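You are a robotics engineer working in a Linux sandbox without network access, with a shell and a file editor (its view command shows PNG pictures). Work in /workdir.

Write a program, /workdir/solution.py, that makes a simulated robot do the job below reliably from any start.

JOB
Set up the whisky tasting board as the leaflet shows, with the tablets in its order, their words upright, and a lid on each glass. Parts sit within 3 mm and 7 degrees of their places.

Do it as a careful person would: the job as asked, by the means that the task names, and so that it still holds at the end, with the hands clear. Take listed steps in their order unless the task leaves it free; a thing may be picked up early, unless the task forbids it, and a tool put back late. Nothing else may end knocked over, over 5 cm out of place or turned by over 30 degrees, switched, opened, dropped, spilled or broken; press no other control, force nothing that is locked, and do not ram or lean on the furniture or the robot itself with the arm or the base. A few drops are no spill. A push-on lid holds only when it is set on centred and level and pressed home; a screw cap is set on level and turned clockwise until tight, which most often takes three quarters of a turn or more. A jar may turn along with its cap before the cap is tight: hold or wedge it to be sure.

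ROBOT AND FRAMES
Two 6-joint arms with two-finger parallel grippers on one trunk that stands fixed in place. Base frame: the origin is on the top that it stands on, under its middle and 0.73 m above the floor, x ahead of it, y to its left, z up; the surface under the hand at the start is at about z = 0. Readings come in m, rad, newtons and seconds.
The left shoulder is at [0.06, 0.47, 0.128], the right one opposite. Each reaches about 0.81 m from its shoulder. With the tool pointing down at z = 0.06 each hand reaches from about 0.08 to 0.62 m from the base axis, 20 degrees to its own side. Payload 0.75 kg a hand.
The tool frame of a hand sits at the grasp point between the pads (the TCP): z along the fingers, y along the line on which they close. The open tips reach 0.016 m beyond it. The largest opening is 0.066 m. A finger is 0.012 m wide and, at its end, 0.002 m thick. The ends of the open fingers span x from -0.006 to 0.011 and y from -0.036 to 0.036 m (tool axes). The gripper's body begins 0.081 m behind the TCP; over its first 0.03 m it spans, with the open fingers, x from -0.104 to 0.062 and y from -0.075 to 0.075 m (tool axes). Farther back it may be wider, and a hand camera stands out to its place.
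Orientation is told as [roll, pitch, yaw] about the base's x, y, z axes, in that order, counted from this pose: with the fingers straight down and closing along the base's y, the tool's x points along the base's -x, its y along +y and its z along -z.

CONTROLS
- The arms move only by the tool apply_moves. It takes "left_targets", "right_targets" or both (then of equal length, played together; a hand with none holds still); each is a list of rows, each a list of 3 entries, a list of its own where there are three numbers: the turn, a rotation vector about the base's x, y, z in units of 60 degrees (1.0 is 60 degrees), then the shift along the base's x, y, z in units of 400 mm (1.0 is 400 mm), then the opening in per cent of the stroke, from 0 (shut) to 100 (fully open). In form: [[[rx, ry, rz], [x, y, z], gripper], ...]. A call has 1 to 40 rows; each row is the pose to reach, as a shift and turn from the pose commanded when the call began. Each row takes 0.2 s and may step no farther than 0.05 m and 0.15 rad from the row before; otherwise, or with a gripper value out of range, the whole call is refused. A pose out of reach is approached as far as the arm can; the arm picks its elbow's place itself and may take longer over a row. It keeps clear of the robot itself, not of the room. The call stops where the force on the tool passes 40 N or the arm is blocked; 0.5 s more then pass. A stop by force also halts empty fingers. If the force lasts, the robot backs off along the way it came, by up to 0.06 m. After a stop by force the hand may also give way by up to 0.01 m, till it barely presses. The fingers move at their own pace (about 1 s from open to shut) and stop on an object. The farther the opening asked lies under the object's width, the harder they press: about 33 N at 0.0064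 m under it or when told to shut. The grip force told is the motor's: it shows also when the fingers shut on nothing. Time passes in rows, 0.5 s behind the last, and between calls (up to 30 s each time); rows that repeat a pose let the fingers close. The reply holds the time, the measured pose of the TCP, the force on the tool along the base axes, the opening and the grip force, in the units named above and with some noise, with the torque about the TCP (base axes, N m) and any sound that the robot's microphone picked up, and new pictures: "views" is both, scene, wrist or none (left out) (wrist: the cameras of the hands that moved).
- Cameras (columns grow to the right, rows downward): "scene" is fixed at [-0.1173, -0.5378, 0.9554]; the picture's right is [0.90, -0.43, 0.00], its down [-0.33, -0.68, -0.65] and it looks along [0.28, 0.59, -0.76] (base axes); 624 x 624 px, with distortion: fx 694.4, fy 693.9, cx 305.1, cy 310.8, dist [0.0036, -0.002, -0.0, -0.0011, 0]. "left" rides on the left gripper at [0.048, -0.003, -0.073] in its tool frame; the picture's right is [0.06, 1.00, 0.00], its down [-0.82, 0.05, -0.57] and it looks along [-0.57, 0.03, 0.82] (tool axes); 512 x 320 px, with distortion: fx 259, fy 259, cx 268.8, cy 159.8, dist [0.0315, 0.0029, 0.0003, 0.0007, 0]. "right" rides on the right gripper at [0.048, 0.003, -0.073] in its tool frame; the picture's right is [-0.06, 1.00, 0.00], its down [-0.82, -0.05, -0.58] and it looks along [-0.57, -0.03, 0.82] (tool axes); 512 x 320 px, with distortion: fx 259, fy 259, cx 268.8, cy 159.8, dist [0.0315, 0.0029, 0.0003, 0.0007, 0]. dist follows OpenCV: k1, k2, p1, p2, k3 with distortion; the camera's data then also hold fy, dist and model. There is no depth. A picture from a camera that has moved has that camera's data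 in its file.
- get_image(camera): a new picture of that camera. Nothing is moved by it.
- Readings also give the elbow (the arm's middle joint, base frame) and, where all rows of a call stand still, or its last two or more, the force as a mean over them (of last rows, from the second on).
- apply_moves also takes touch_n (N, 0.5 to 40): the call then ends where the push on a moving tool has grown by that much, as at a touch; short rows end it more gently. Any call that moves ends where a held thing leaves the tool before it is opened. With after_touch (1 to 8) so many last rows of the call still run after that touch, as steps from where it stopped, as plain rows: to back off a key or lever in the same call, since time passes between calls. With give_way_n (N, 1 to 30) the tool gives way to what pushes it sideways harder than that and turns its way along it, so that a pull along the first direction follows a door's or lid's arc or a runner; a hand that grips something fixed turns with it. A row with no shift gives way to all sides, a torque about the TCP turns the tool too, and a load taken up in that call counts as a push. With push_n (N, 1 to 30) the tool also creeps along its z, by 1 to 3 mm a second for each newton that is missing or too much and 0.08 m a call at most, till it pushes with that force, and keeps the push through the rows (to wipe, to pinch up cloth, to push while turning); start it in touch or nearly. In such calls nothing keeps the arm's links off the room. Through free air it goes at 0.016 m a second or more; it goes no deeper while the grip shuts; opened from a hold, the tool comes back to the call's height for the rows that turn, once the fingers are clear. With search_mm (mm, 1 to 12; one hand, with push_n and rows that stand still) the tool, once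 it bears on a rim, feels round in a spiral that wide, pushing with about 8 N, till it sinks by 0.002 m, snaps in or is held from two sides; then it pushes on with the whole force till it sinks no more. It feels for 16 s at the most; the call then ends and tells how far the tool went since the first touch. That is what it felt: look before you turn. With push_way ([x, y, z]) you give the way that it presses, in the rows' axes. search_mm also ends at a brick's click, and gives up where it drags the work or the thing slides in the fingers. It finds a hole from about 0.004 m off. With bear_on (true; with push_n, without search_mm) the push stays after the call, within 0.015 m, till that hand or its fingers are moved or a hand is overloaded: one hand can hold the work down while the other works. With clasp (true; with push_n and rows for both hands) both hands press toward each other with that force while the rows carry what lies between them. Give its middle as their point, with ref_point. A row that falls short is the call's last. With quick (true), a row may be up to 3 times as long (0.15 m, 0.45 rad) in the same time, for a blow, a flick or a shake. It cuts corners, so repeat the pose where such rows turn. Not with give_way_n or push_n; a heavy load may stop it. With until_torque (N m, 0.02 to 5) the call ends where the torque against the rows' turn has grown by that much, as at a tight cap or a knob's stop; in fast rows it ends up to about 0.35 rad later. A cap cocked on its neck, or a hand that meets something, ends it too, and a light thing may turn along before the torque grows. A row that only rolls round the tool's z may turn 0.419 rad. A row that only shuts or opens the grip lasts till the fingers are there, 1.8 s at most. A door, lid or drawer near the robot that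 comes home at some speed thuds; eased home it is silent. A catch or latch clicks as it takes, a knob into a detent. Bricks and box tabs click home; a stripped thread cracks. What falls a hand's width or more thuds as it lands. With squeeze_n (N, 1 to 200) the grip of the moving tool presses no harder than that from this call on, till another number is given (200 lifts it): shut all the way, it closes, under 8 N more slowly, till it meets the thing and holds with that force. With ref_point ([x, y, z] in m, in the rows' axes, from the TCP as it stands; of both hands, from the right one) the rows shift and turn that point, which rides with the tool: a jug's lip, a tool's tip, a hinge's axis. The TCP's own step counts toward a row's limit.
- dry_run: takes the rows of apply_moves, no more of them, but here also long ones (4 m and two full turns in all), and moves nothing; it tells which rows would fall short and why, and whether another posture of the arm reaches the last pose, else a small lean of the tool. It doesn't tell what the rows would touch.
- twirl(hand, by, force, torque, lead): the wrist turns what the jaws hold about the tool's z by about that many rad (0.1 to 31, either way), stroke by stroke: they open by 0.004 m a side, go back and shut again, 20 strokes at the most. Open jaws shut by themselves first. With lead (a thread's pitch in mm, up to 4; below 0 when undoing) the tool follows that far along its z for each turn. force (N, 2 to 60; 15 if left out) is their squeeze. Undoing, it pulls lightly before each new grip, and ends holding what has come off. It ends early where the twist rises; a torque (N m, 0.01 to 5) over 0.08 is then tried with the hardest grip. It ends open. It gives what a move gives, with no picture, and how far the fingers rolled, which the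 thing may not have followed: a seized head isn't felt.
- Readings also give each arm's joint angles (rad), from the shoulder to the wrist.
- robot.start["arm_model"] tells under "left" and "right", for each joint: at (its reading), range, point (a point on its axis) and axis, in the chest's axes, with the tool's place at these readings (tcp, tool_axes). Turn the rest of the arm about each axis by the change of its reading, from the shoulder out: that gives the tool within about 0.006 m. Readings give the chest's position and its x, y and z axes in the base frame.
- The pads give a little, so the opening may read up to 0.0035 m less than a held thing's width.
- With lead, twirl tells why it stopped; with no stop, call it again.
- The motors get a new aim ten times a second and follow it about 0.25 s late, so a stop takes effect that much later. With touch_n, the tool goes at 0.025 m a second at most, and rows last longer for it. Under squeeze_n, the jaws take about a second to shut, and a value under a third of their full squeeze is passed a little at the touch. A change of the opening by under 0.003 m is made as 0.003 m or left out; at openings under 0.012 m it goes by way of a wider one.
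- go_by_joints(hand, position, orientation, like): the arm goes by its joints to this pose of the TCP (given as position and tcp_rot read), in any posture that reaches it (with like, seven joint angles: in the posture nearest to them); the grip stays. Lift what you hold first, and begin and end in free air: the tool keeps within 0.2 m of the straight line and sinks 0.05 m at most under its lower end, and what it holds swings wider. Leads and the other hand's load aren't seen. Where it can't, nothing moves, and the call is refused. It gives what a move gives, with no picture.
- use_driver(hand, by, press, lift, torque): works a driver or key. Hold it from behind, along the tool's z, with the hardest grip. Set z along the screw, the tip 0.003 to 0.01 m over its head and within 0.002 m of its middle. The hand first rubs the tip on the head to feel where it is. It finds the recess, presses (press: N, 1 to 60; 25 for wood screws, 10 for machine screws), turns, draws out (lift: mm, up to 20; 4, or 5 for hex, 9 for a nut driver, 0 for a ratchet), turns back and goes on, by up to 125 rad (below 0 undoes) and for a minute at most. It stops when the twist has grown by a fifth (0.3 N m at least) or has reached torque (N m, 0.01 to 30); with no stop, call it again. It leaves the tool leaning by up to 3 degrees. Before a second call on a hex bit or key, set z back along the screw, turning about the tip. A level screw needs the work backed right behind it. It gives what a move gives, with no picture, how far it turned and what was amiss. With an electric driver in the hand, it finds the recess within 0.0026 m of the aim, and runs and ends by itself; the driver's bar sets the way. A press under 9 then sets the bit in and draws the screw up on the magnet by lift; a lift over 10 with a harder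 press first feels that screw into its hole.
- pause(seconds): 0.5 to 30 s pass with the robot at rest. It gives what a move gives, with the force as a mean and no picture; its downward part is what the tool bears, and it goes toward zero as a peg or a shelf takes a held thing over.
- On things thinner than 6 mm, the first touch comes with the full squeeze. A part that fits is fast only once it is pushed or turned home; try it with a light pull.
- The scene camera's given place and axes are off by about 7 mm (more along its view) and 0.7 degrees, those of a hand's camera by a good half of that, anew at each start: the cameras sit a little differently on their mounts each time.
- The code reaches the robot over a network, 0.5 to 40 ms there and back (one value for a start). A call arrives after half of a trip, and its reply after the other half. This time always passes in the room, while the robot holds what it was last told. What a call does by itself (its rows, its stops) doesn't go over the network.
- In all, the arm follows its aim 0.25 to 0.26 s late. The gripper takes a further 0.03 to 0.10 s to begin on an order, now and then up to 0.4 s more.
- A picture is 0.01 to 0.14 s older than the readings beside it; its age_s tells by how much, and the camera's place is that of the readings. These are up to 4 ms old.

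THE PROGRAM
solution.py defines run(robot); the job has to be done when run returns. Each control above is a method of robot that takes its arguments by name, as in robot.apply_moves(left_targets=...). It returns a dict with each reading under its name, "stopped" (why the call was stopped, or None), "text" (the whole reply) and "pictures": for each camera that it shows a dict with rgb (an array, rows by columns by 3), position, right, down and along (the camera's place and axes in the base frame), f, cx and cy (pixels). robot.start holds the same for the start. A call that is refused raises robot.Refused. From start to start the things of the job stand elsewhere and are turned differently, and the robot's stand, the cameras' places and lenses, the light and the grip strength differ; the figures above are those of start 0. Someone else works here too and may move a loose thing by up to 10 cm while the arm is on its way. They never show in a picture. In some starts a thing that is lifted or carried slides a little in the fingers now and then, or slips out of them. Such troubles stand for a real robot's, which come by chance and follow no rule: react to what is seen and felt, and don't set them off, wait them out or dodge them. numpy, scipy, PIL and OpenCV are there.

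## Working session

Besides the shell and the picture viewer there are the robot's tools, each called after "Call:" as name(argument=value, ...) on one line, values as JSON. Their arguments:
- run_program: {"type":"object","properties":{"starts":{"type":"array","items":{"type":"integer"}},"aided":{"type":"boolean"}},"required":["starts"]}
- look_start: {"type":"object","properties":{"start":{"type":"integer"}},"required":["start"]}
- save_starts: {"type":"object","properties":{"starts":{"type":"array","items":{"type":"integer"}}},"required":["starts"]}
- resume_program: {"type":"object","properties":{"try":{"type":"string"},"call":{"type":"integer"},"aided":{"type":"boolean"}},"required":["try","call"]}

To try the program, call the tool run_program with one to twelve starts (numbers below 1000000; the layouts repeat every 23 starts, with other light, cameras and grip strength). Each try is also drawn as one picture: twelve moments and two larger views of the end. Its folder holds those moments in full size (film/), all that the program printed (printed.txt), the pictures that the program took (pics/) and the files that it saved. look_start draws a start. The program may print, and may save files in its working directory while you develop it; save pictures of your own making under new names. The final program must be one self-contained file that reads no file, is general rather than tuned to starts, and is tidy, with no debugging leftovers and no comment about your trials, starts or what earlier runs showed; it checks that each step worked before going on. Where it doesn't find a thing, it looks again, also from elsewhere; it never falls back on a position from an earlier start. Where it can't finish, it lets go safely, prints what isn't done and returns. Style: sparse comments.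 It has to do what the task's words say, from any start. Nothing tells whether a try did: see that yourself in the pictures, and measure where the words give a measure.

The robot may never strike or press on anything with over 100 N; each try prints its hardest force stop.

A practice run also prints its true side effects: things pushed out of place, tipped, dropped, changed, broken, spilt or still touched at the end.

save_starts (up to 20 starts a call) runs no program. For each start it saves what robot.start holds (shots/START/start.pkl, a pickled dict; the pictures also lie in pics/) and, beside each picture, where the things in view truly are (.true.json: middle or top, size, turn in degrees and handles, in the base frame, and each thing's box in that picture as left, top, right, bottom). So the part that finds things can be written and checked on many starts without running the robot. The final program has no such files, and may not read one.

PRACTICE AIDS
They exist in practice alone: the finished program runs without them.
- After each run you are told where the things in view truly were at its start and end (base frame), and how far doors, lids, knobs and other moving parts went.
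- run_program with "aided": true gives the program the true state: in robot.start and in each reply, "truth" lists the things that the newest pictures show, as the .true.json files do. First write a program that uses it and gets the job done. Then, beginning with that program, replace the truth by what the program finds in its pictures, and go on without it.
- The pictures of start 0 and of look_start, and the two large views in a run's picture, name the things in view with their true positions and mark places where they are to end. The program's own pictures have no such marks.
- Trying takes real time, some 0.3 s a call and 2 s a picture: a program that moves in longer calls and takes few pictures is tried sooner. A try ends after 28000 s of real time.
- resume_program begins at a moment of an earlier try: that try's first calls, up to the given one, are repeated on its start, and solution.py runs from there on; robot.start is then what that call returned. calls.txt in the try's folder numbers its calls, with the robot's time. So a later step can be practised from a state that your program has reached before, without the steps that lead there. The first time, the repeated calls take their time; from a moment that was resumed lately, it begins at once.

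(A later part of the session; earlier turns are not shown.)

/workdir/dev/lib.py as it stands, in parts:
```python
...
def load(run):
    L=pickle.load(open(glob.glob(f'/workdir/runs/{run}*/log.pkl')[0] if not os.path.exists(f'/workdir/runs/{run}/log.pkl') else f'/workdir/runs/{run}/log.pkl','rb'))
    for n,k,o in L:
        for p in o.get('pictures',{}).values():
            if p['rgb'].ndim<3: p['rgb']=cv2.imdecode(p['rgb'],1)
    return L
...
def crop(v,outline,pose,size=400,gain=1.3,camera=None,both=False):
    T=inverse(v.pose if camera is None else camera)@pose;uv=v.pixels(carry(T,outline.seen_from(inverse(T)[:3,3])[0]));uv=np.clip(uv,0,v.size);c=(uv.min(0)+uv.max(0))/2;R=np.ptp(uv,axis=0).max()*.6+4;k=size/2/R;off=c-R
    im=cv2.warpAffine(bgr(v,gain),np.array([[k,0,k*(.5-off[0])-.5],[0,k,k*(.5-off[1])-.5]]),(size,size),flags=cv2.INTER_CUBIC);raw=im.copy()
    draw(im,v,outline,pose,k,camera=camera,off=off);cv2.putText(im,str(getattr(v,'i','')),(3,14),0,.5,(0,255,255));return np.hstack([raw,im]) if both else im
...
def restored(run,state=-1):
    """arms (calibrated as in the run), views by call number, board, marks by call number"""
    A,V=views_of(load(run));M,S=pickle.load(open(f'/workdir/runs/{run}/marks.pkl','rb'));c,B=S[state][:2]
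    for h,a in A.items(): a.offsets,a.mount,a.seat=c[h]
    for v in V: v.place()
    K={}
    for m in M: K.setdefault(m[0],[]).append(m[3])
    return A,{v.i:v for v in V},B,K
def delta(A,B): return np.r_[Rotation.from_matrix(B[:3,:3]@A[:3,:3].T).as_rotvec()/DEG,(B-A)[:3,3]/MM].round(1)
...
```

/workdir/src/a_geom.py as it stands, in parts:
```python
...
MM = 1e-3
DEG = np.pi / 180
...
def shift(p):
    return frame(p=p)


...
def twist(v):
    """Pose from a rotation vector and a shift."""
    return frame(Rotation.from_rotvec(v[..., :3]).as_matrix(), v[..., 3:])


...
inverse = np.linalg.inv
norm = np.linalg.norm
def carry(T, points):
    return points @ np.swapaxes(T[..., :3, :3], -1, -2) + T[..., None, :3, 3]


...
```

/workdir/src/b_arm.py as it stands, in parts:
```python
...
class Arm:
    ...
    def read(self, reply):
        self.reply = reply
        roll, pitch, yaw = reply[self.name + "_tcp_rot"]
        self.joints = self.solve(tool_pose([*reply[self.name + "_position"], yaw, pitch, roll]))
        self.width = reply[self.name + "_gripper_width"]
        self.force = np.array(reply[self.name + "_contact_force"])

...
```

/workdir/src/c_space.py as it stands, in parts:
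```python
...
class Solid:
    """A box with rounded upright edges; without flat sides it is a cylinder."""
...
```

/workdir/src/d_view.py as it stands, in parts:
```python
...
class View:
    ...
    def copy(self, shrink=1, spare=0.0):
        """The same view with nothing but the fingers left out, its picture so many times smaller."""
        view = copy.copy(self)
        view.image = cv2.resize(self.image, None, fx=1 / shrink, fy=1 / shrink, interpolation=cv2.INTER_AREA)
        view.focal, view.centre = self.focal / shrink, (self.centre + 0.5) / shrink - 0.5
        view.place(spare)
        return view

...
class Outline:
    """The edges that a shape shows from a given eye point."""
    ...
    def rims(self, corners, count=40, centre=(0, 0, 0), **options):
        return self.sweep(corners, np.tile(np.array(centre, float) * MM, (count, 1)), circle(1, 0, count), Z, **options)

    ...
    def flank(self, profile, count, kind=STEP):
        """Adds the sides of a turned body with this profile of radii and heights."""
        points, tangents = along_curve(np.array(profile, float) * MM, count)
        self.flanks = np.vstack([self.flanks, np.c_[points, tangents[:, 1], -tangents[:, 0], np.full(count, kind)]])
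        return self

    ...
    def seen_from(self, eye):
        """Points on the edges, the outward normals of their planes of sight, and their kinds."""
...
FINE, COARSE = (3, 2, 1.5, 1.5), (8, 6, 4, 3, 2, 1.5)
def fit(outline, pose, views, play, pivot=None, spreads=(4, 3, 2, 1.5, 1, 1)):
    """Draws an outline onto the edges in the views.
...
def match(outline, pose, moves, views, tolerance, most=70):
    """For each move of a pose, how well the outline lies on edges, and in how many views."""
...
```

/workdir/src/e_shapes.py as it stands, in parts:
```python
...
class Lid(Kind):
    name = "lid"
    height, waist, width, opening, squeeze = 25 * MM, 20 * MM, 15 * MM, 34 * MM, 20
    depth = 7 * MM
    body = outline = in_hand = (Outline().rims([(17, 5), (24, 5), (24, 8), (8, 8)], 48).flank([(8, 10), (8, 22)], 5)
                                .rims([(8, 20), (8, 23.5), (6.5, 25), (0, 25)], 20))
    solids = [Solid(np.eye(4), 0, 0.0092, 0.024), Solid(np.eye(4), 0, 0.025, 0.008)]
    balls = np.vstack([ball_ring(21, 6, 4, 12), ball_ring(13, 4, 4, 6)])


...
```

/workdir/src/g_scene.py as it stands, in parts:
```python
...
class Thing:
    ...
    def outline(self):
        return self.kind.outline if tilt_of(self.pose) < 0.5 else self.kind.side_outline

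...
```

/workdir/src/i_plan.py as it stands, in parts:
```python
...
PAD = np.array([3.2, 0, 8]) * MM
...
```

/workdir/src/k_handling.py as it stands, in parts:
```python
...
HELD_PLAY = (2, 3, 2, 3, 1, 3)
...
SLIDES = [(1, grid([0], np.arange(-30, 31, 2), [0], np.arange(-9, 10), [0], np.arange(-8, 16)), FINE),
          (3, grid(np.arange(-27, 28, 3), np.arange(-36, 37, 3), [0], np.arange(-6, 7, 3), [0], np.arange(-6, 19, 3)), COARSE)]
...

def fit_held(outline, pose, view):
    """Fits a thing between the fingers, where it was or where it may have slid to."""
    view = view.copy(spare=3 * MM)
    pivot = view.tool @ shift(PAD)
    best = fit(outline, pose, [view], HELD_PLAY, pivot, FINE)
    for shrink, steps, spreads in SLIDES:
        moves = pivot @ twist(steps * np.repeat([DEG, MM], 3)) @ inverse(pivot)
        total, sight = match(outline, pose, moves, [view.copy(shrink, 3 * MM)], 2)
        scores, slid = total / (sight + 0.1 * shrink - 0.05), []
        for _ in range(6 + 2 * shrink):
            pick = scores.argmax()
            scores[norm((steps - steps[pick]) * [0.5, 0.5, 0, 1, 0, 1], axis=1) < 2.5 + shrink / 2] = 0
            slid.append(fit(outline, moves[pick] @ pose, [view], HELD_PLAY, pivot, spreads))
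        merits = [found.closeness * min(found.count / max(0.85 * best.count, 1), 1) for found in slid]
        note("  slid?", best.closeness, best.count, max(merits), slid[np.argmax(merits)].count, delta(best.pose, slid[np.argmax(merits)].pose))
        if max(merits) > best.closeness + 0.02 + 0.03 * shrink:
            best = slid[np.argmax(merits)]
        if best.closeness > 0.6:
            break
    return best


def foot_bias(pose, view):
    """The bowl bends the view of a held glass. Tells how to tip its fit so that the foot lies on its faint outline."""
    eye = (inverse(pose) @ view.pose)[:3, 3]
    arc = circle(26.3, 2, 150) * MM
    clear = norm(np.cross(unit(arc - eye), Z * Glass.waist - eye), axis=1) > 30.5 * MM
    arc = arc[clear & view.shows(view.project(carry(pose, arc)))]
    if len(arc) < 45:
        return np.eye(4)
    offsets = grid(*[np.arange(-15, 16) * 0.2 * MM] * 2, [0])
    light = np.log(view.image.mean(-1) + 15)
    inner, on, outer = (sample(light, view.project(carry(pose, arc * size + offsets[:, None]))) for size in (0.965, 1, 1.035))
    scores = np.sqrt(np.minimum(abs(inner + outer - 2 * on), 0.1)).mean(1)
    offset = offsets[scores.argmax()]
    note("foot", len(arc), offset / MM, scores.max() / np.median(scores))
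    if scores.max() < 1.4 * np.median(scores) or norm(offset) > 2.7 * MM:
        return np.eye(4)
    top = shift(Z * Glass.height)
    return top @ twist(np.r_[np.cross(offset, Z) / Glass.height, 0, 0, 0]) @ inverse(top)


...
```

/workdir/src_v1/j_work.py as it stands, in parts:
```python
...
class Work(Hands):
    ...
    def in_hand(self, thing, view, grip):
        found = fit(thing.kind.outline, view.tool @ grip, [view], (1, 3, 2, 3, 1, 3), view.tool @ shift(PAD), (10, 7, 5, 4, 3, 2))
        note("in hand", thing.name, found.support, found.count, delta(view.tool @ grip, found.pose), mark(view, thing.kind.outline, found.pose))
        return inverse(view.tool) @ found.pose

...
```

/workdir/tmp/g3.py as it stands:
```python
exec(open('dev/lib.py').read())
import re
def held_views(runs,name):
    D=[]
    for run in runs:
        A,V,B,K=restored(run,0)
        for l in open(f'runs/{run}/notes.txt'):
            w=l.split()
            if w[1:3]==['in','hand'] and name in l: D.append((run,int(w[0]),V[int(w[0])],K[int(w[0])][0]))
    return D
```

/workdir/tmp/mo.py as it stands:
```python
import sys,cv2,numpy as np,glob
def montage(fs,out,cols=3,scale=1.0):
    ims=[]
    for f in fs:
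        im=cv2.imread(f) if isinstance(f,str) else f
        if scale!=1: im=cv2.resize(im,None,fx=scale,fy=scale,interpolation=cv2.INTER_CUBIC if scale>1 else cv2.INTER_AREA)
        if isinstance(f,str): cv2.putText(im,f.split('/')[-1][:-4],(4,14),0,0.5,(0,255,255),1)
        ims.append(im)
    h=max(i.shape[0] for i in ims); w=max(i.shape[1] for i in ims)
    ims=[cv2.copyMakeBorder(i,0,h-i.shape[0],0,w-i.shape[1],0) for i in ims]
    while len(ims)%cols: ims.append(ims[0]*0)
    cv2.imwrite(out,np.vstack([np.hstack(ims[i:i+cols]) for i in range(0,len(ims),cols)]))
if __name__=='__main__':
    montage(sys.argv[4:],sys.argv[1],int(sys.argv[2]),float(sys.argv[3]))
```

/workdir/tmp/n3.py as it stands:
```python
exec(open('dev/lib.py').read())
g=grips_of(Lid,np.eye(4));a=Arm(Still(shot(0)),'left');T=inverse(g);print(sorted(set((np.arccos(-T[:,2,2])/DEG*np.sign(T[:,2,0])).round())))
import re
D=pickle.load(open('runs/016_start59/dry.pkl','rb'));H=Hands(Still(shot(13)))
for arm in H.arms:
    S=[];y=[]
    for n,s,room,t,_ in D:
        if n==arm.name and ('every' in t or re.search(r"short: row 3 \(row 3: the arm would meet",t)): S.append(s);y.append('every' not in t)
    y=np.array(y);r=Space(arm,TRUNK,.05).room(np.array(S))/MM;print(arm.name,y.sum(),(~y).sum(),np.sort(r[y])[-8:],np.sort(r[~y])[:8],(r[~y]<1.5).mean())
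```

```bash
cd /workdir && grep "^3[5-8][0-9] " runs/015_start60/notes.txt | grep -v step | cut -c1-150 | head -24; cat > tmp/g6.py <<'E'
exec(open('tmp/g3.py').read())
ims=[]
for run,calls,name,kind in(('015_start60',(355,357,364,372,379),'lid',Lid),('015_start64',(190,192,198),'tablet',Tablet)):
  for r,i,v,pose in held_views([run],name):
    if min(calls)-1<=i<=max(calls):
        f=fit_held(kind.in_hand,pose,v);w=v.copy(spare=3*MM);w.i=i
        im=crop(w,kind.in_hand,pose,380,1.3);im2=crop(w,kind.in_hand,f.pose,380,1.3);ims.append(np.vstack([im,im2]))
montage(ims,'tmp/a.png',4)
E
python3 tmp/g6.py >/dev/null
```

```text
359 refit lid [0.96, 1.0] 55 [0.2 0.1 0.  1.9 1.9 0.3] 
359 in tool [ 1.8  1.7 -0.  -0.9 -1.2 -0.5]
360 gripped 14.80 19.20 [ 2.5  0.7 -0.1 -0.3  0.5 -0.2]
362   slid? 0.68 47 0.69 48 [-0.1 -0.5  0.  -0.4 -0.2  0.4]
362 in hand lid 0.93 47 [ 3.1  1.3  0.  -0.5  1.  -1.9] 14.80 
364   slid? 0.69 47 0.70 47 [-2.1  0.8 -0.  -0.5 -0.3  1.2]
364 in hand lid 0.88 47 [ 0.1 -0.6  0.1 -0.7 -0.1  0.6] 14.80 
372   slid? 0.63 47 0.69 53 [-14.2  10.6   0.2  -2.8  -2.3  -2.1]
372 in hand lid 0.94 53 [-14.6  10.2   0.3  -2.7  -2.3  -2.1] 14.80 
379   slid? 0.64 53 0.80 48 [11.2 -6.5 -0.3  0.9  2.2  2.5]
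379 in hand lid 0.94 48 [13.5 -8.8 -0.2  1.4  2.6  3.2] 14.60 
379 DOWN -2.75 2.00 [0.6 1.6 0.2 1.7 1.8 0.4] [-1.  -6.1  0.4]
380 released [-0.1 -0.1  0.   0.1 -0.1 -0. ]
382 refit lid [0.97, 0.97] 69 [-0.  -0.   0.1  0.2 -0.6 -0.6] 
382 MOVE lid left 2.91 pitch -0.00 -1.55 from [133.91  14.26  -0.14] to [257.3  115.06 132.5 ] True
385 refit lid [1.0, 1.0] 69 [ 0.2 -0.  -0.5  0.6 -0.8 -0.6] 
```

View /workdir/tmp/a.png

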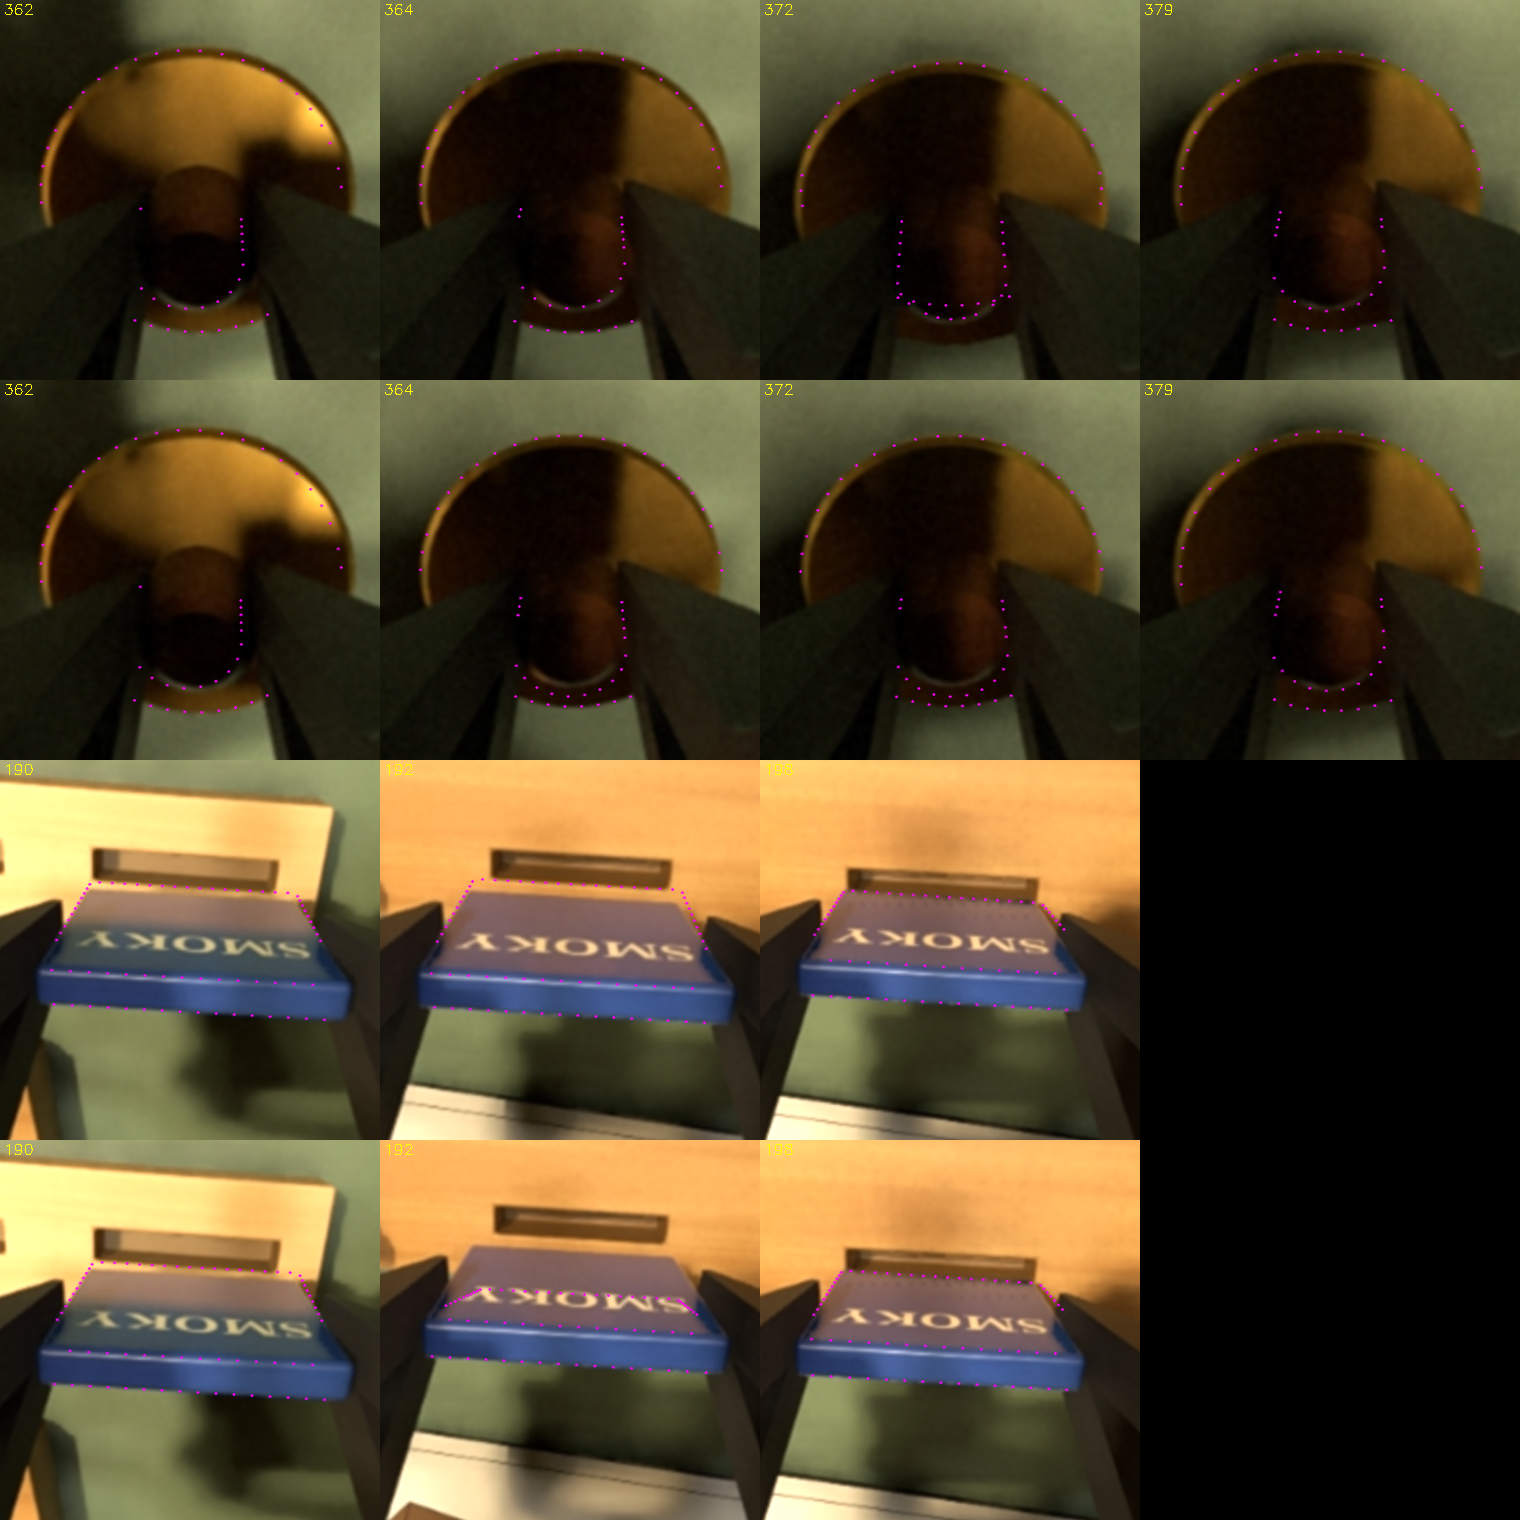

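```bash
cd /workdir && cat > tmp/g7.py <<'E'
import glob,re,numpy as np
for f in sorted(glob.glob('runs/015*/notes.txt')):
    N=open(f).read().splitlines()
    for l,m in zip(N,N[1:]):
        w=l.split()
        if w[1]=='slid?' and float(w[4])>float(w[2])+.045 and not ('start63' in f and 240<int(w[0])<400):
            print(f[14:16],w[0],m.split()[3],*w[2:6],l[l.index('['):],m[m.index('['):])
E
python3 tmp/g7.py
```

```text
55 239 glass 0.37 75 0.52 106 [-3.3  3.6 -0.2 -1.1 -1.  -1.8] [-2.5  2.5 -0.2 -0.7 -0.7 -1.4] 53.60 
55 302 glass 0.36 109 0.51 110 [-1.4 -1.4 -2.7  2.5  2.7 -4.5] [-1.6 -3.1  0.4  0.8 -1.3 -6.4] 55.40 
55 337 glass 0.46 99 0.75 92 [-1.5  0.9 -0.1 -0.7 -1.1  0.2] [-0.4  0.6 -0.1 -0.5  0.7  0.2] 54.10 
55 409 lid 0.76 48 0.82 47 [ 1.5  1.7 -0.  -0.3  0.2  0.9] [ 1.2  1.3 -0.  -0.2  0.2  0.4] 14.70 
55 427 lid 0.72 47 0.81 47 [ 2.   1.2  0.  -0.4  0.5  1.3] [ 0.8  0.3  0.  -0.2  0.2  0.9] 14.50 
55 440 lid 0.76 46 0.82 47 [-0.5  0.7  0.  -0.  -0.8 -1. ] [-0.   0.2 -0.  -0.1 -0.5 -0.5] 14.50 
56 316 glass 0.27 81 0.47 81 [-1.2  0.3  0.1 -0.  -0.8  0. ] [-1.6 -0.5  0.2  0.8 -2.2  0.6] 53.60 
56 367 lid 0.63 49 0.74 49 [-3.8  1.2  0.  -0.8  0.8  0.5] [-1.8  0.7 -0.  -0.8  0.5 -1.2] 14.50 
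57 268 glass 0.26 97 0.70 80 [ 1.2  0.3 -0.  -0.6  2.2  4.1] [ 0.5  0.1 -0.  -0.2  0.7  3.8] 52.60 
57 381 lid 0.73 46 0.80 46 [-1.   2.1  0.  -0.9 -0.5 -0. ] [-0.1  0.7 -0.  -0.3 -0.8 -0.2] 14.60 
57 494 jug 0.62 86 0.67 86 [ 0.6 -0.3  0.9  0.1  0.1 -0.2] [ 1.1  0.1 -0.3 -0.2  0.2  0.6] 46.30 
58 330 lid 0.66 48 0.74 49 [-2.  -2.5 -0.   0.8 -0.4 -1.6] [-3.  -2.5 -0.   1.7 -0.3 -2.5] 14.80 
58 336 lid 0.68 49 0.73 47 [ 2.5  1.7 -0.1 -0.3  0.9  2. ] [-0.3  0.5 -0.   0.4 -0.4 -0.7] 14.80 
58 345 lid 0.70 47 0.80 46 [ 1.5  2.8 -0.  -0.4  0.5  1.6] [ 2.   2.3 -0.  -0.4  0.5  1.6] 14.80 
59 198 glass 0.32 98 0.63 98 [ 0.  -1.4  0.   1.1 -0.6 -0.9] [-0.2 -1.7  0.   2.1 -0.3 -0.9] 55.50 
60 313 lid 0.75 48 0.82 48 [ 1.8  2.3  0.  -0.5  0.5  1.5] [ 1.8  2.1  0.  -0.4  0.3  0.7] 14.80 
60 372 lid 0.63 47 0.69 53 [-14.2  10.6   0.2  -2.8  -2.3  -2.1] [-14.6  10.2   0.3  -2.7  -2.3  -2.1] 14.80 
60 379 lid 0.64 53 0.80 48 [11.2 -6.5 -0.3  0.9  2.2  2.5] [13.5 -8.8 -0.2  1.4  2.6  3.2] 14.60 
61 163 blue 0.71 69 0.96 70 [-0.9 -5.5 -0.3  1.9 -0.3 -4.4] [-0.3  0.4 -0.3 -0.3 -0.2 -5.8] 43.20 
61 344 lid 0.52 47 0.80 50 [ 0.6 -0.2 -0.1 -0.3  0.7 -4.3] [ 2.3  1.1 -0.  -0.4  1.1 -2.8] 14.50 
61 380 lid 0.69 46 0.76 45 [ 2.4  2.8  0.1 -0.6  0.6  2. ] [ 2.9  2.5  0.  -1.3  0.6  2.5] 14.90 
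64 192 blue 0.77 68 0.82 66 [-1.3 -4.7 -0.9  1.9 -0.4  2.8] [ 0.6  1.9  0.5 -0.9  0.2 -1. ] 43.20 
64 198 blue 0.85 69 0.92 62 [-1.7 -6.9 -1.3  0.6  0.4  7.2] [-1.8 -6.8 -1.3  0.7  0.3  6.9] 43.20 
64 217 blue 0.81 62 0.94 61 [ 0.2 -0.8  0.2 -1.3  0.8  3.2] [ 0.6  0.9 -0.3 -1.   0.7  1.3] 43.40 
64 292 glass 0.51 68 0.77 69 [-1.1  0.2 -0.  -0.1 -0.9 -0.5] [-1.1  0.9 -0.  -1.5 -0.7 -1.4] 53.80 
64 357 lid 0.82 50 0.88 48 [ 0.7 -0.4 -0.1  1.3  0.7  2.4] [ 0.3 -0.1 -0.1  1.6  0.3  2.3] 14.60 
64 390 lid 0.67 51 0.72 50 [ 1.   1.5  0.1 -0.7  0.7  1.4] [ 1.1  0.5  0.  -0.3  0.3  0.8] 14.80 
```

```bash
cd /workdir && python3 - <<'E'
s=open('src/k_handling.py').read()
a=s.index('def fit_held');b=s.index('def foot_bias')
s=s[:a]+'''def fit_held(outline, pose, view):
    """Fits a thing between the fingers, where it was or, if that matches clearly better, where it has slid to."""
    view = view.copy(spare=3 * MM)
    pivot = view.tool @ shift(PAD)
    points = outline.seen_from((inverse(pose) @ view.pose)[:3, 3])[0]
    fits = [fit(outline, pose, [view], HELD_PLAY, pivot, spreads) for spreads in ((1.5, 1.5, 1.5), FINE)]

    def merit(found):
        moved = norm(carry(found.pose - pose, points), axis=1).mean()
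        return found.closeness * min(found.count / (0.85 * fits[0].count + 1), 1) - min(0.025 * moved / MM, 0.15)

    for shrink, steps, spreads in SLIDES:
        moves = pivot @ twist(steps * np.repeat([DEG, MM], 3)) @ inverse(pivot)
        total, sight = match(outline, pose, moves, [view.copy(shrink, 3 * MM)], 2)
        scores = total / (sight + 0.1 * shrink - 0.05)
        for _ in range(6 + 2 * shrink):
            pick = scores.argmax()
            scores[norm((steps - steps[pick]) * [0.5, 0.5, 0, 1, 0, 1], axis=1) < 2.5 + shrink / 2] = 0
            fits.append(fit(outline, moves[pick] @ pose, [view], HELD_PLAY, pivot, spreads))
        best = max(fits, key=merit)
        note("  slid?", fits[0].closeness, fits[0].count, best.closeness, best.count, delta(fits[0].pose, best.pose))
        if best.closeness > 0.6:
            break
    return best


'''+s[b:]
open('src/k_handling.py','w').write(s)
E
cat > tmp/g8.py <<'E'
exec(open('dev/lib.py').read())
note=lambda*a:0
def chains(run):
    A,V,B,K=restored(run,0);L=load(run);out=[]
    for l in open(f'runs/{run}/notes.txt'):
        w=l.split()
        if len(w)<2 or not w[0].isdigit(): continue
        i=int(w[0])
        if w[1]=='MOVE': kind={'glass':Glass,'lid':Lid,'jug':Jug}.get(w[2],Tablet)
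        if w[1]=='refit' and i in K: last=K[i][0];arm=V[i].arm
        if w[1]=='gripped': arm.read(L[i][2]);out.append((kind,inverse(arm.pose)@last,[]))
        if w[1:3]==['in','hand']: out[-1][2].append(V[i])
    return out
if __name__=='__main__':
  ims=[]
  for run in sys.argv[1:]:
    for kind,G,views in chains(run):
        o=[];big=0;P=[]
        for v in views[:7]:
            f=fit_held(kind.in_hand,v.tool@G,v);H=inverse(v.tool)@f.pose;d=delta(G,H);pts=kind.in_hand.seen_from((inverse(f.pose)@v.pose)[:3,3])[0];m=norm(carry(H-G,pts),axis=1).mean()/MM
            o.append('%d:%.1f(%.2f)'%(v.i,m,f.closeness)+(str(d[[0,1,3,5]]) if m>2.5 else ''));big=max(big,m);G=H;P.append((v,f.pose))
        if big>2.5:
            print(run[9:],kind.name,*o)
            for v,p in (P+P[-1:]*4)[:4]: w=v.copy(spare=3*MM);w.i='%s %d'%(run[9:],v.i);ims.append(crop(w,kind.in_hand,p,230,1.3))
  montage(ims,'tmp/a.png',8)
E
python3 tmp/g8.py 015_start{55,56,57,58,59,60,61,62,63,64}
```

```text
55 glass 231:2.1(0.40) 233:4.7(0.53)[-4.   3.4  3.2 -0.4] 239:1.3(0.54) 245:2.9(0.48)[ 0.3 -0.7  0.9 -1.7]
55 glass 302:2.3(0.51) 304:2.6(0.42)[ 2.8 -1.  -0.1  0.1] 313:0.7(0.40) 319:0.5(0.36)
57 glass 246:0.2(0.72) 248:0.1(0.66) 253:0.1(0.75) 268:3.8(0.71)[-0.   0.6  0.8 -3.8]
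58 lid 330:2.8(0.74)[ 0.4 -3.9 -1.3  2.5] 332:1.8(0.73) 336:0.4(0.80) 345:0.1(0.82)
60 tablet 163:2.3(0.82) 165:3.5(0.92)[ 0.2  1.3 -0.9  3.4] 171:0.1(0.93)
60 lid 362:1.8(0.69) 364:4.1(0.81)[-0.3  3.9  2.  -3.7] 372:0.7(0.83) 379:0.5(0.79)
61 tablet 161:0.7(0.93) 163:5.6(0.95)[0.5 0.3 0.6 5.6] 168:0.2(0.96)
61 lid 342:1.7(0.77) 344:2.9(0.81)[-0.1  2.8  1.2  2.7] 350:0.3(0.83) 366:0.8(0.81)
61 lid 380:2.6(0.76)[-0.3  3.7  1.3 -2.5] 382:0.8(0.72) 388:1.1(0.81) 399:0.9(0.79)
63 glass 241:18.4(0.79)[-12.6   0.5   1.1  13.5] 243:0.2(0.77) 249:4.8(0.77)[6.2 0.7 1.3 2.9] 257:0.5(0.77) 259:0.4(0.76) 265:0.1(0.83) 277:0.6(0.80)
64 lid 357:0.5(0.82) 359:2.9(0.94)[ 0.2  0.2  1.7 -2.4] 361:0.0(0.93) 372:0.1(0.92)
```

View /workdir/tmp/a.png

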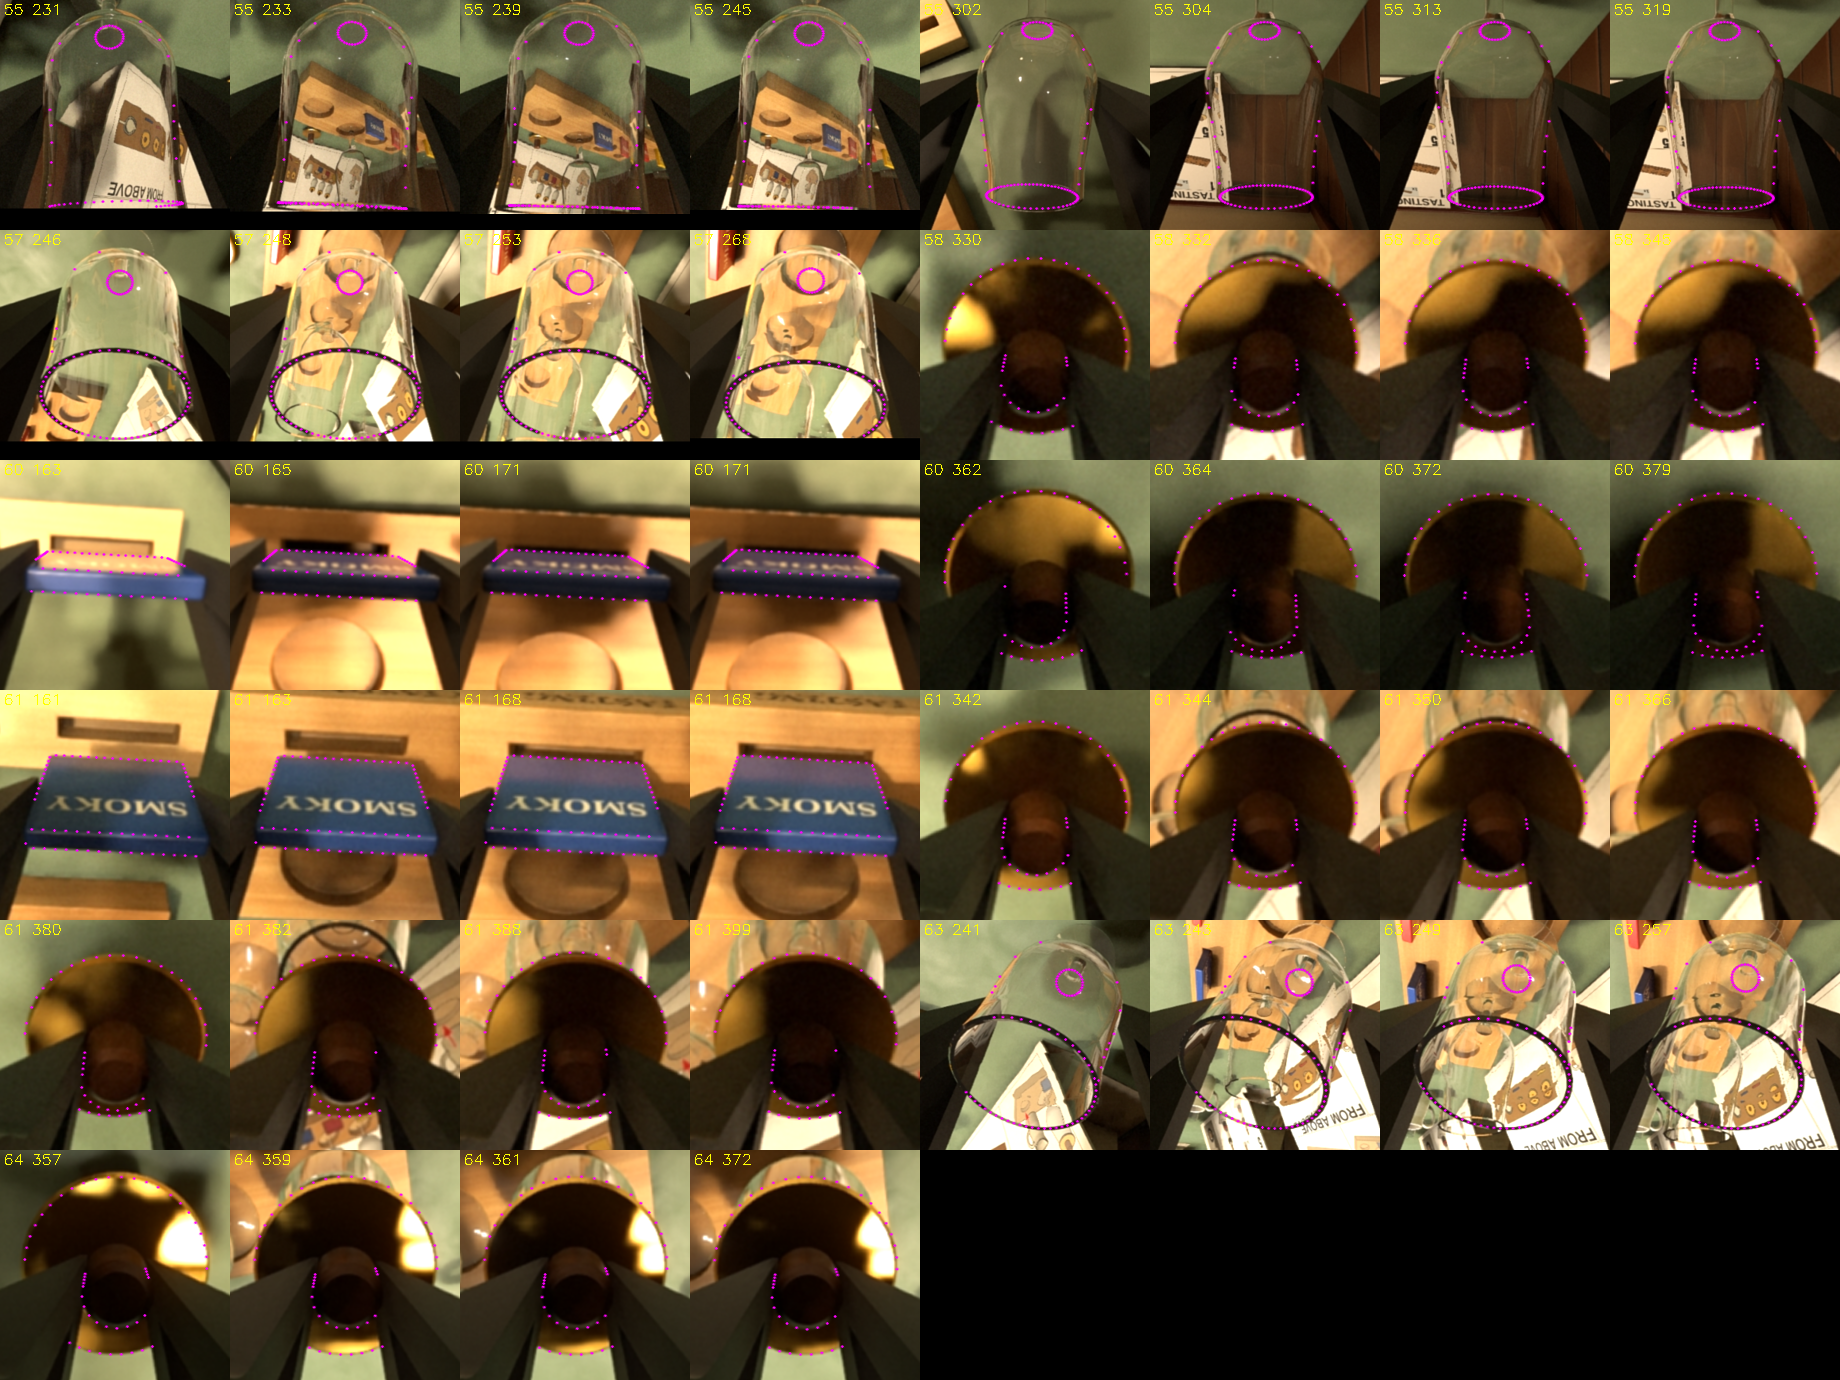

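```bash
cd /workdir && cat > tmp/g9.py <<'E'
exec(open('tmp/g8.py').read().split("if __name__")[0])
ims=[]
for run in('015_start56','015_start58','015_start60','015_start64'):
    A,V,B,K=restored(run,0);n=0
    for l in open(f'runs/{run}/notes.txt'):
        w=l.split()
        if w[1:3]==['in','tool'] and prev.split()[2]=='lid' and n<2:
            i=int(w[0]);v=V[i];n+=1;ims.append(crop(v,Lid.outline,K[i][0],460,1.7))
        prev=l
montage(ims,'tmp/a.png',4)
E
python3 tmp/g9.py
```

```text
(no output)
```

View /workdir/tmp/a.png

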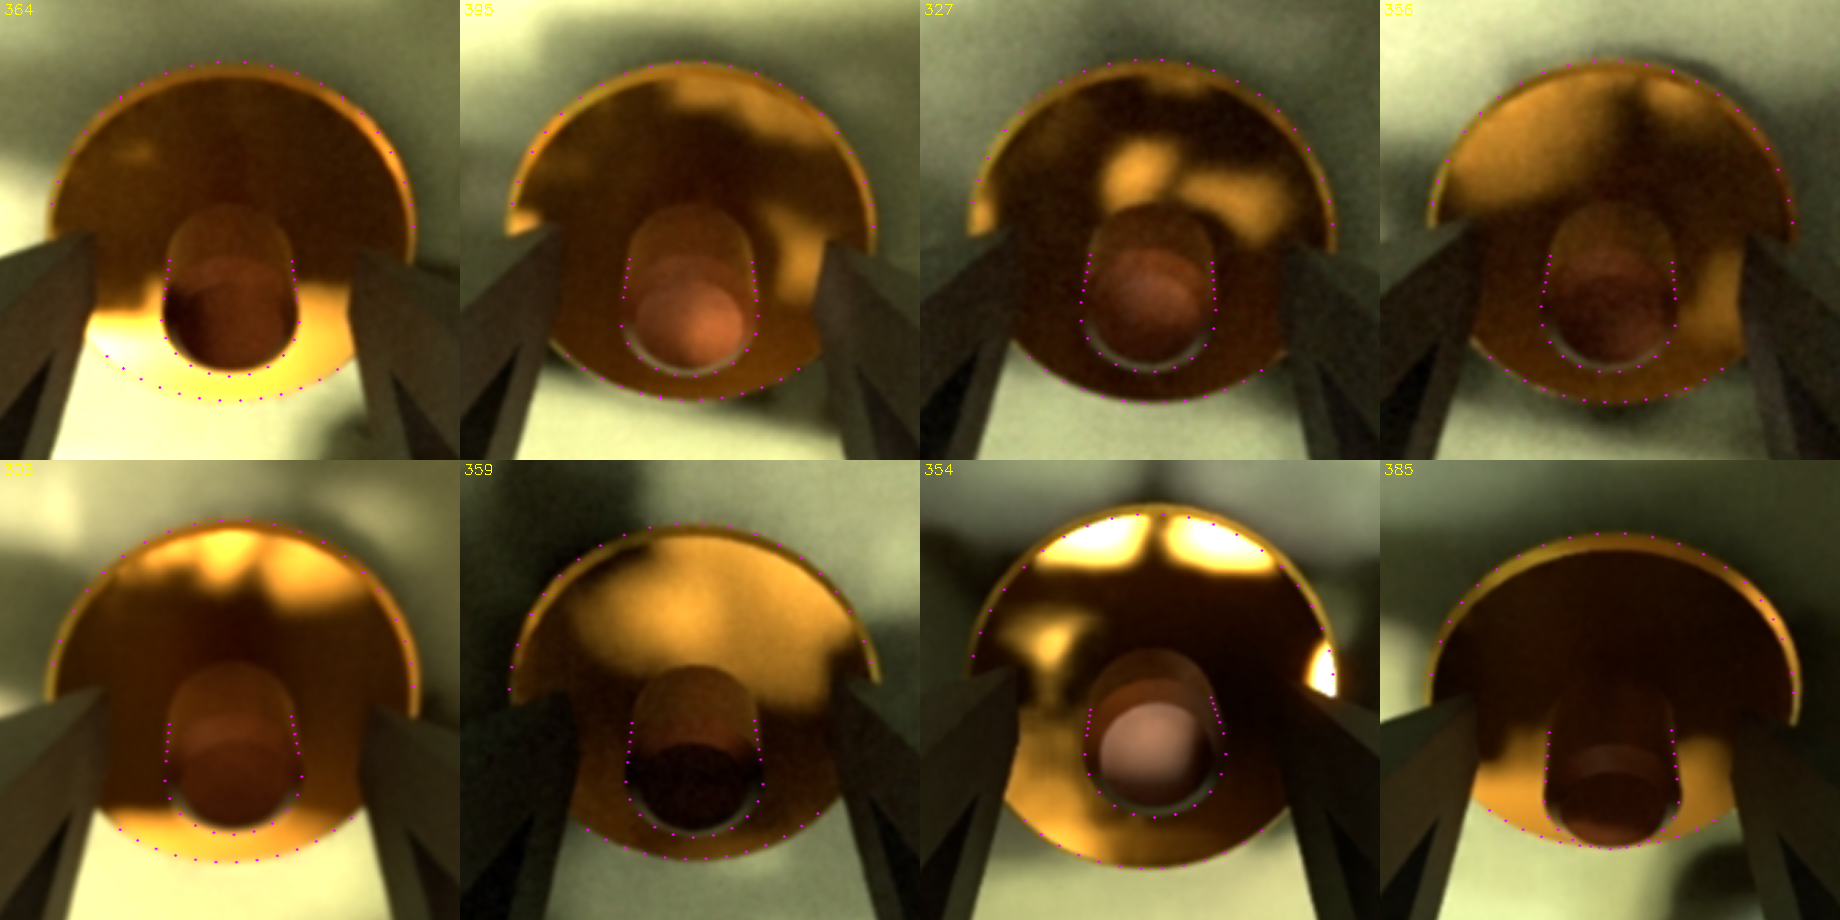

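```bash
cd /workdir && cat > tmp/g10.py <<'E'
exec(open('tmp/g8.py').read().split("if __name__")[0])
D=[]
for run in ['015_start%d'%k for k in(55,56,57,58,60,61,63,64)]:
    A,V,B,K=restored(run,0)
    for l in open(f'runs/{run}/notes.txt'):
        w=l.split()
        if w[1:3]==['refit','lid'] and int(w[0]) in V and K[int(w[0])].__len__()<3: D.append((V[int(w[0])],K[int(w[0])][0]))
print(len(D))
def model(p):
    z0,z1,r2,z2,rk,zk,rt=p
    return (Outline().rims([(17,z0),(24,z0),(24,z1),(r2,z2)],48).rims([(24,z1),(r2,z2),(8,z2)],48,inner=True).flank([(rk,10),(rk,22)],5).rims([(rk,20),(rk,zk),(rt,25),(0,25)],20))
def score(o):
    F=[max([fit(o,p,[v],(.3,.3,3,3,3,2),shift(p[:3,3]+Z*.01),s) for s in((1.5,1,1),(3,2,1.5,1))],key=lambda f:f.closeness) for v,p in D[::2]]
    return np.mean([f.closeness for f in F]),np.mean([f.count for f in F]),np.median([f.pose[2,3]-(.1325 if f.pose[2,3]>.1 else 0) for f in F])/MM
print('old',score(Lid.outline))
p=np.array([5,6.8,23,8,8,23.5,6.5]);b=score(model(p));print(p,b)
for step in(.6,.3):
  for i in range(7):
    for s in(1,-1):
        while True:
            q=p.copy();q[i]+=s*step*(.5 if i in(2,4) else 1)
            if q[1]<=q[0]+.1 or q[3]<=q[1]+.1 or q[2]>=23.9: break
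            c=score(model(q))
            if c[0]>b[0]+.002: p,b=q,c;print(p,b)
            else: break
E
python3 tmp/g10.py
```

```text
81
old (np.float64(0.7996052305156391), np.float64(64.65853658536585), np.float64(-1.1627175375598757))
[ 5.   6.8 23.   8.   8.  23.5  6.5] (np.float64(0.749122572184559), np.float64(108.29268292682927), np.float64(1.1320259327741289))
[ 5.6  6.8 23.   8.   8.  23.5  6.5] (np.float64(0.7659678797378641), np.float64(108.29268292682927), np.float64(1.1800288153822787))
[ 6.2  6.8 23.   8.   8.  23.5  6.5] (np.float64(0.7777678319482223), np.float64(108.26829268292683), np.float64(1.3231118189457307))
[ 6.2  6.8 23.   8.6  8.  23.5  6.5] (np.float64(0.7897884285558994), np.float64(102.63414634146342), np.float64(0.6161611924954384))
[ 6.2  6.8 23.   8.6  8.  22.9  6.5] (np.float64(0.8150315917141835), np.float64(102.5609756097561), np.float64(0.7355965126371877))
[ 6.2  6.8 23.   8.6  8.  22.3  6.5] (np.float64(0.8198764740008527), np.float64(102.46341463414635), np.float64(0.8341615790143485))
[ 6.2  6.8 23.   8.6  8.  22.3  5.9] (np.float64(0.8234042854190811), np.float64(102.46341463414635), np.float64(0.8871340291600037))
[ 6.5  6.8 23.   8.6  8.  22.3  5.9] (np.float64(0.83115661020703), np.float64(102.48780487804878), np.float64(0.9664669244320578))
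```

```bash
cd /workdir && cat > tmp/g11.py <<'E'
exec(open('tmp/g10.py').read().split("print('old'")[0])
def model(p):
    z1,r2,z2,rk,zk,rt=p
    return (Outline().rims([(17,z1),(24,z1),(r2,z2),(8,z2)],48,inner=True).flank([(rk,11),(rk,21)],5).rims([(rk,20),(rk,zk),(rt,25),(0,25)],20))
for p in([6.5,23,9,8,22.5,6],[6.5,23,8.5,8,22.5,6],[6.5,23.2,9,8,22.5,6],[6.5,22.8,9,8,22.5,6],[6.5,23,9.5,8,22.5,6],[6.5,23,9,7.7,22.5,6],[6.5,23,9,8,23,6.5],[6.5,23.4,9,8,22.5,6]): print(p,np.round(score(model(p)),3))
E
python3 tmp/g11.py
```

```text
81
[6.5, 23, 9, 8, 22.5, 6] [ 0.81 95.42  0.56]
[6.5, 23, 8.5, 8, 22.5, 6] [ 0.83 99.95  0.99]
[6.5, 23.2, 9, 8, 22.5, 6] [ 0.81 92.56 -0.15]
[6.5, 22.8, 9, 8, 22.5, 6] [ 0.78 98.68  1.13]
[6.5, 23, 9.5, 8, 22.5, 6] [ 0.78 93.12  0.05]
[6.5, 23, 9, 7.7, 22.5, 6] [ 0.76 95.27  0.48]
[6.5, 23, 9, 8, 23, 6.5] [ 0.81 95.51  0.49]
[6.5, 23.4, 9, 8, 22.5, 6] [ 0.77 89.85 -0.61]
```

```bash
cd /workdir && python3 - <<'E'
def sub(f,a,b,n=1):
    s=open('src/'+f).read();assert s.count(a)>=1,(f,a);assert n!=1 or s.count(a)==1,(f,a,s.count(a));open('src/'+f,'w').write(s.replace(a,b))
sub('e_shapes.py','''(Outline().rims([(17, 5), (24, 5), (24, 8), (8, 8)], 48).flank([(8, 10), (8, 22)], 5)
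                                .rims([(8, 20), (8, 23.5), (6.5, 25), (0, 25)], 20))''','''(Outline().rims([(17, 6.5), (24, 6.5), (23.1, 8.8), (8, 8.8)], 48, inner=True)
                                .flank([(8, 11), (8, 21)], 5).rims([(8, 20), (8, 22.7), (6.2, 25), (0, 25)], 20))''')
sub('e_shapes.py','Solid(np.eye(4), 0, 0.0092, 0.024)','Solid(np.eye(4), 0, 0.01, 0.024)')
E
python3 tmp/n3.py | head -1; python3 tmp/g8.py 015_start{55,56,57,58,60,61,62,63,64} | grep lid
```

```text
[np.float64(-48.0), np.float64(-40.0), np.float64(-30.0), np.float64(-20.0), np.float64(-10.0), np.float64(0.0), np.float64(10.0), np.float64(20.0), np.float64(30.0), np.float64(40.0), np.float64(48.0)]
58 lid 395:1.6(0.71) 397:4.2(0.76)[ 0.4 -0.2 -0.2  4.2] 402:0.0(0.79) 414:0.6(0.82)
60 lid 362:2.7(0.72)[-2.2 -0.7  1.3 -1.1] 364:0.4(0.80) 372:0.1(0.83) 379:0.1(0.84)
61 lid 342:0.9(0.78) 344:3.5(0.85)[0.2 1.9 0.7 3.6] 350:0.1(0.85) 366:0.7(0.85)
64 lid 357:3.4(0.87)[ 0.5  0.4  2.1 -2.7] 359:0.2(0.84) 361:0.1(0.84) 372:0.1(0.83)
```

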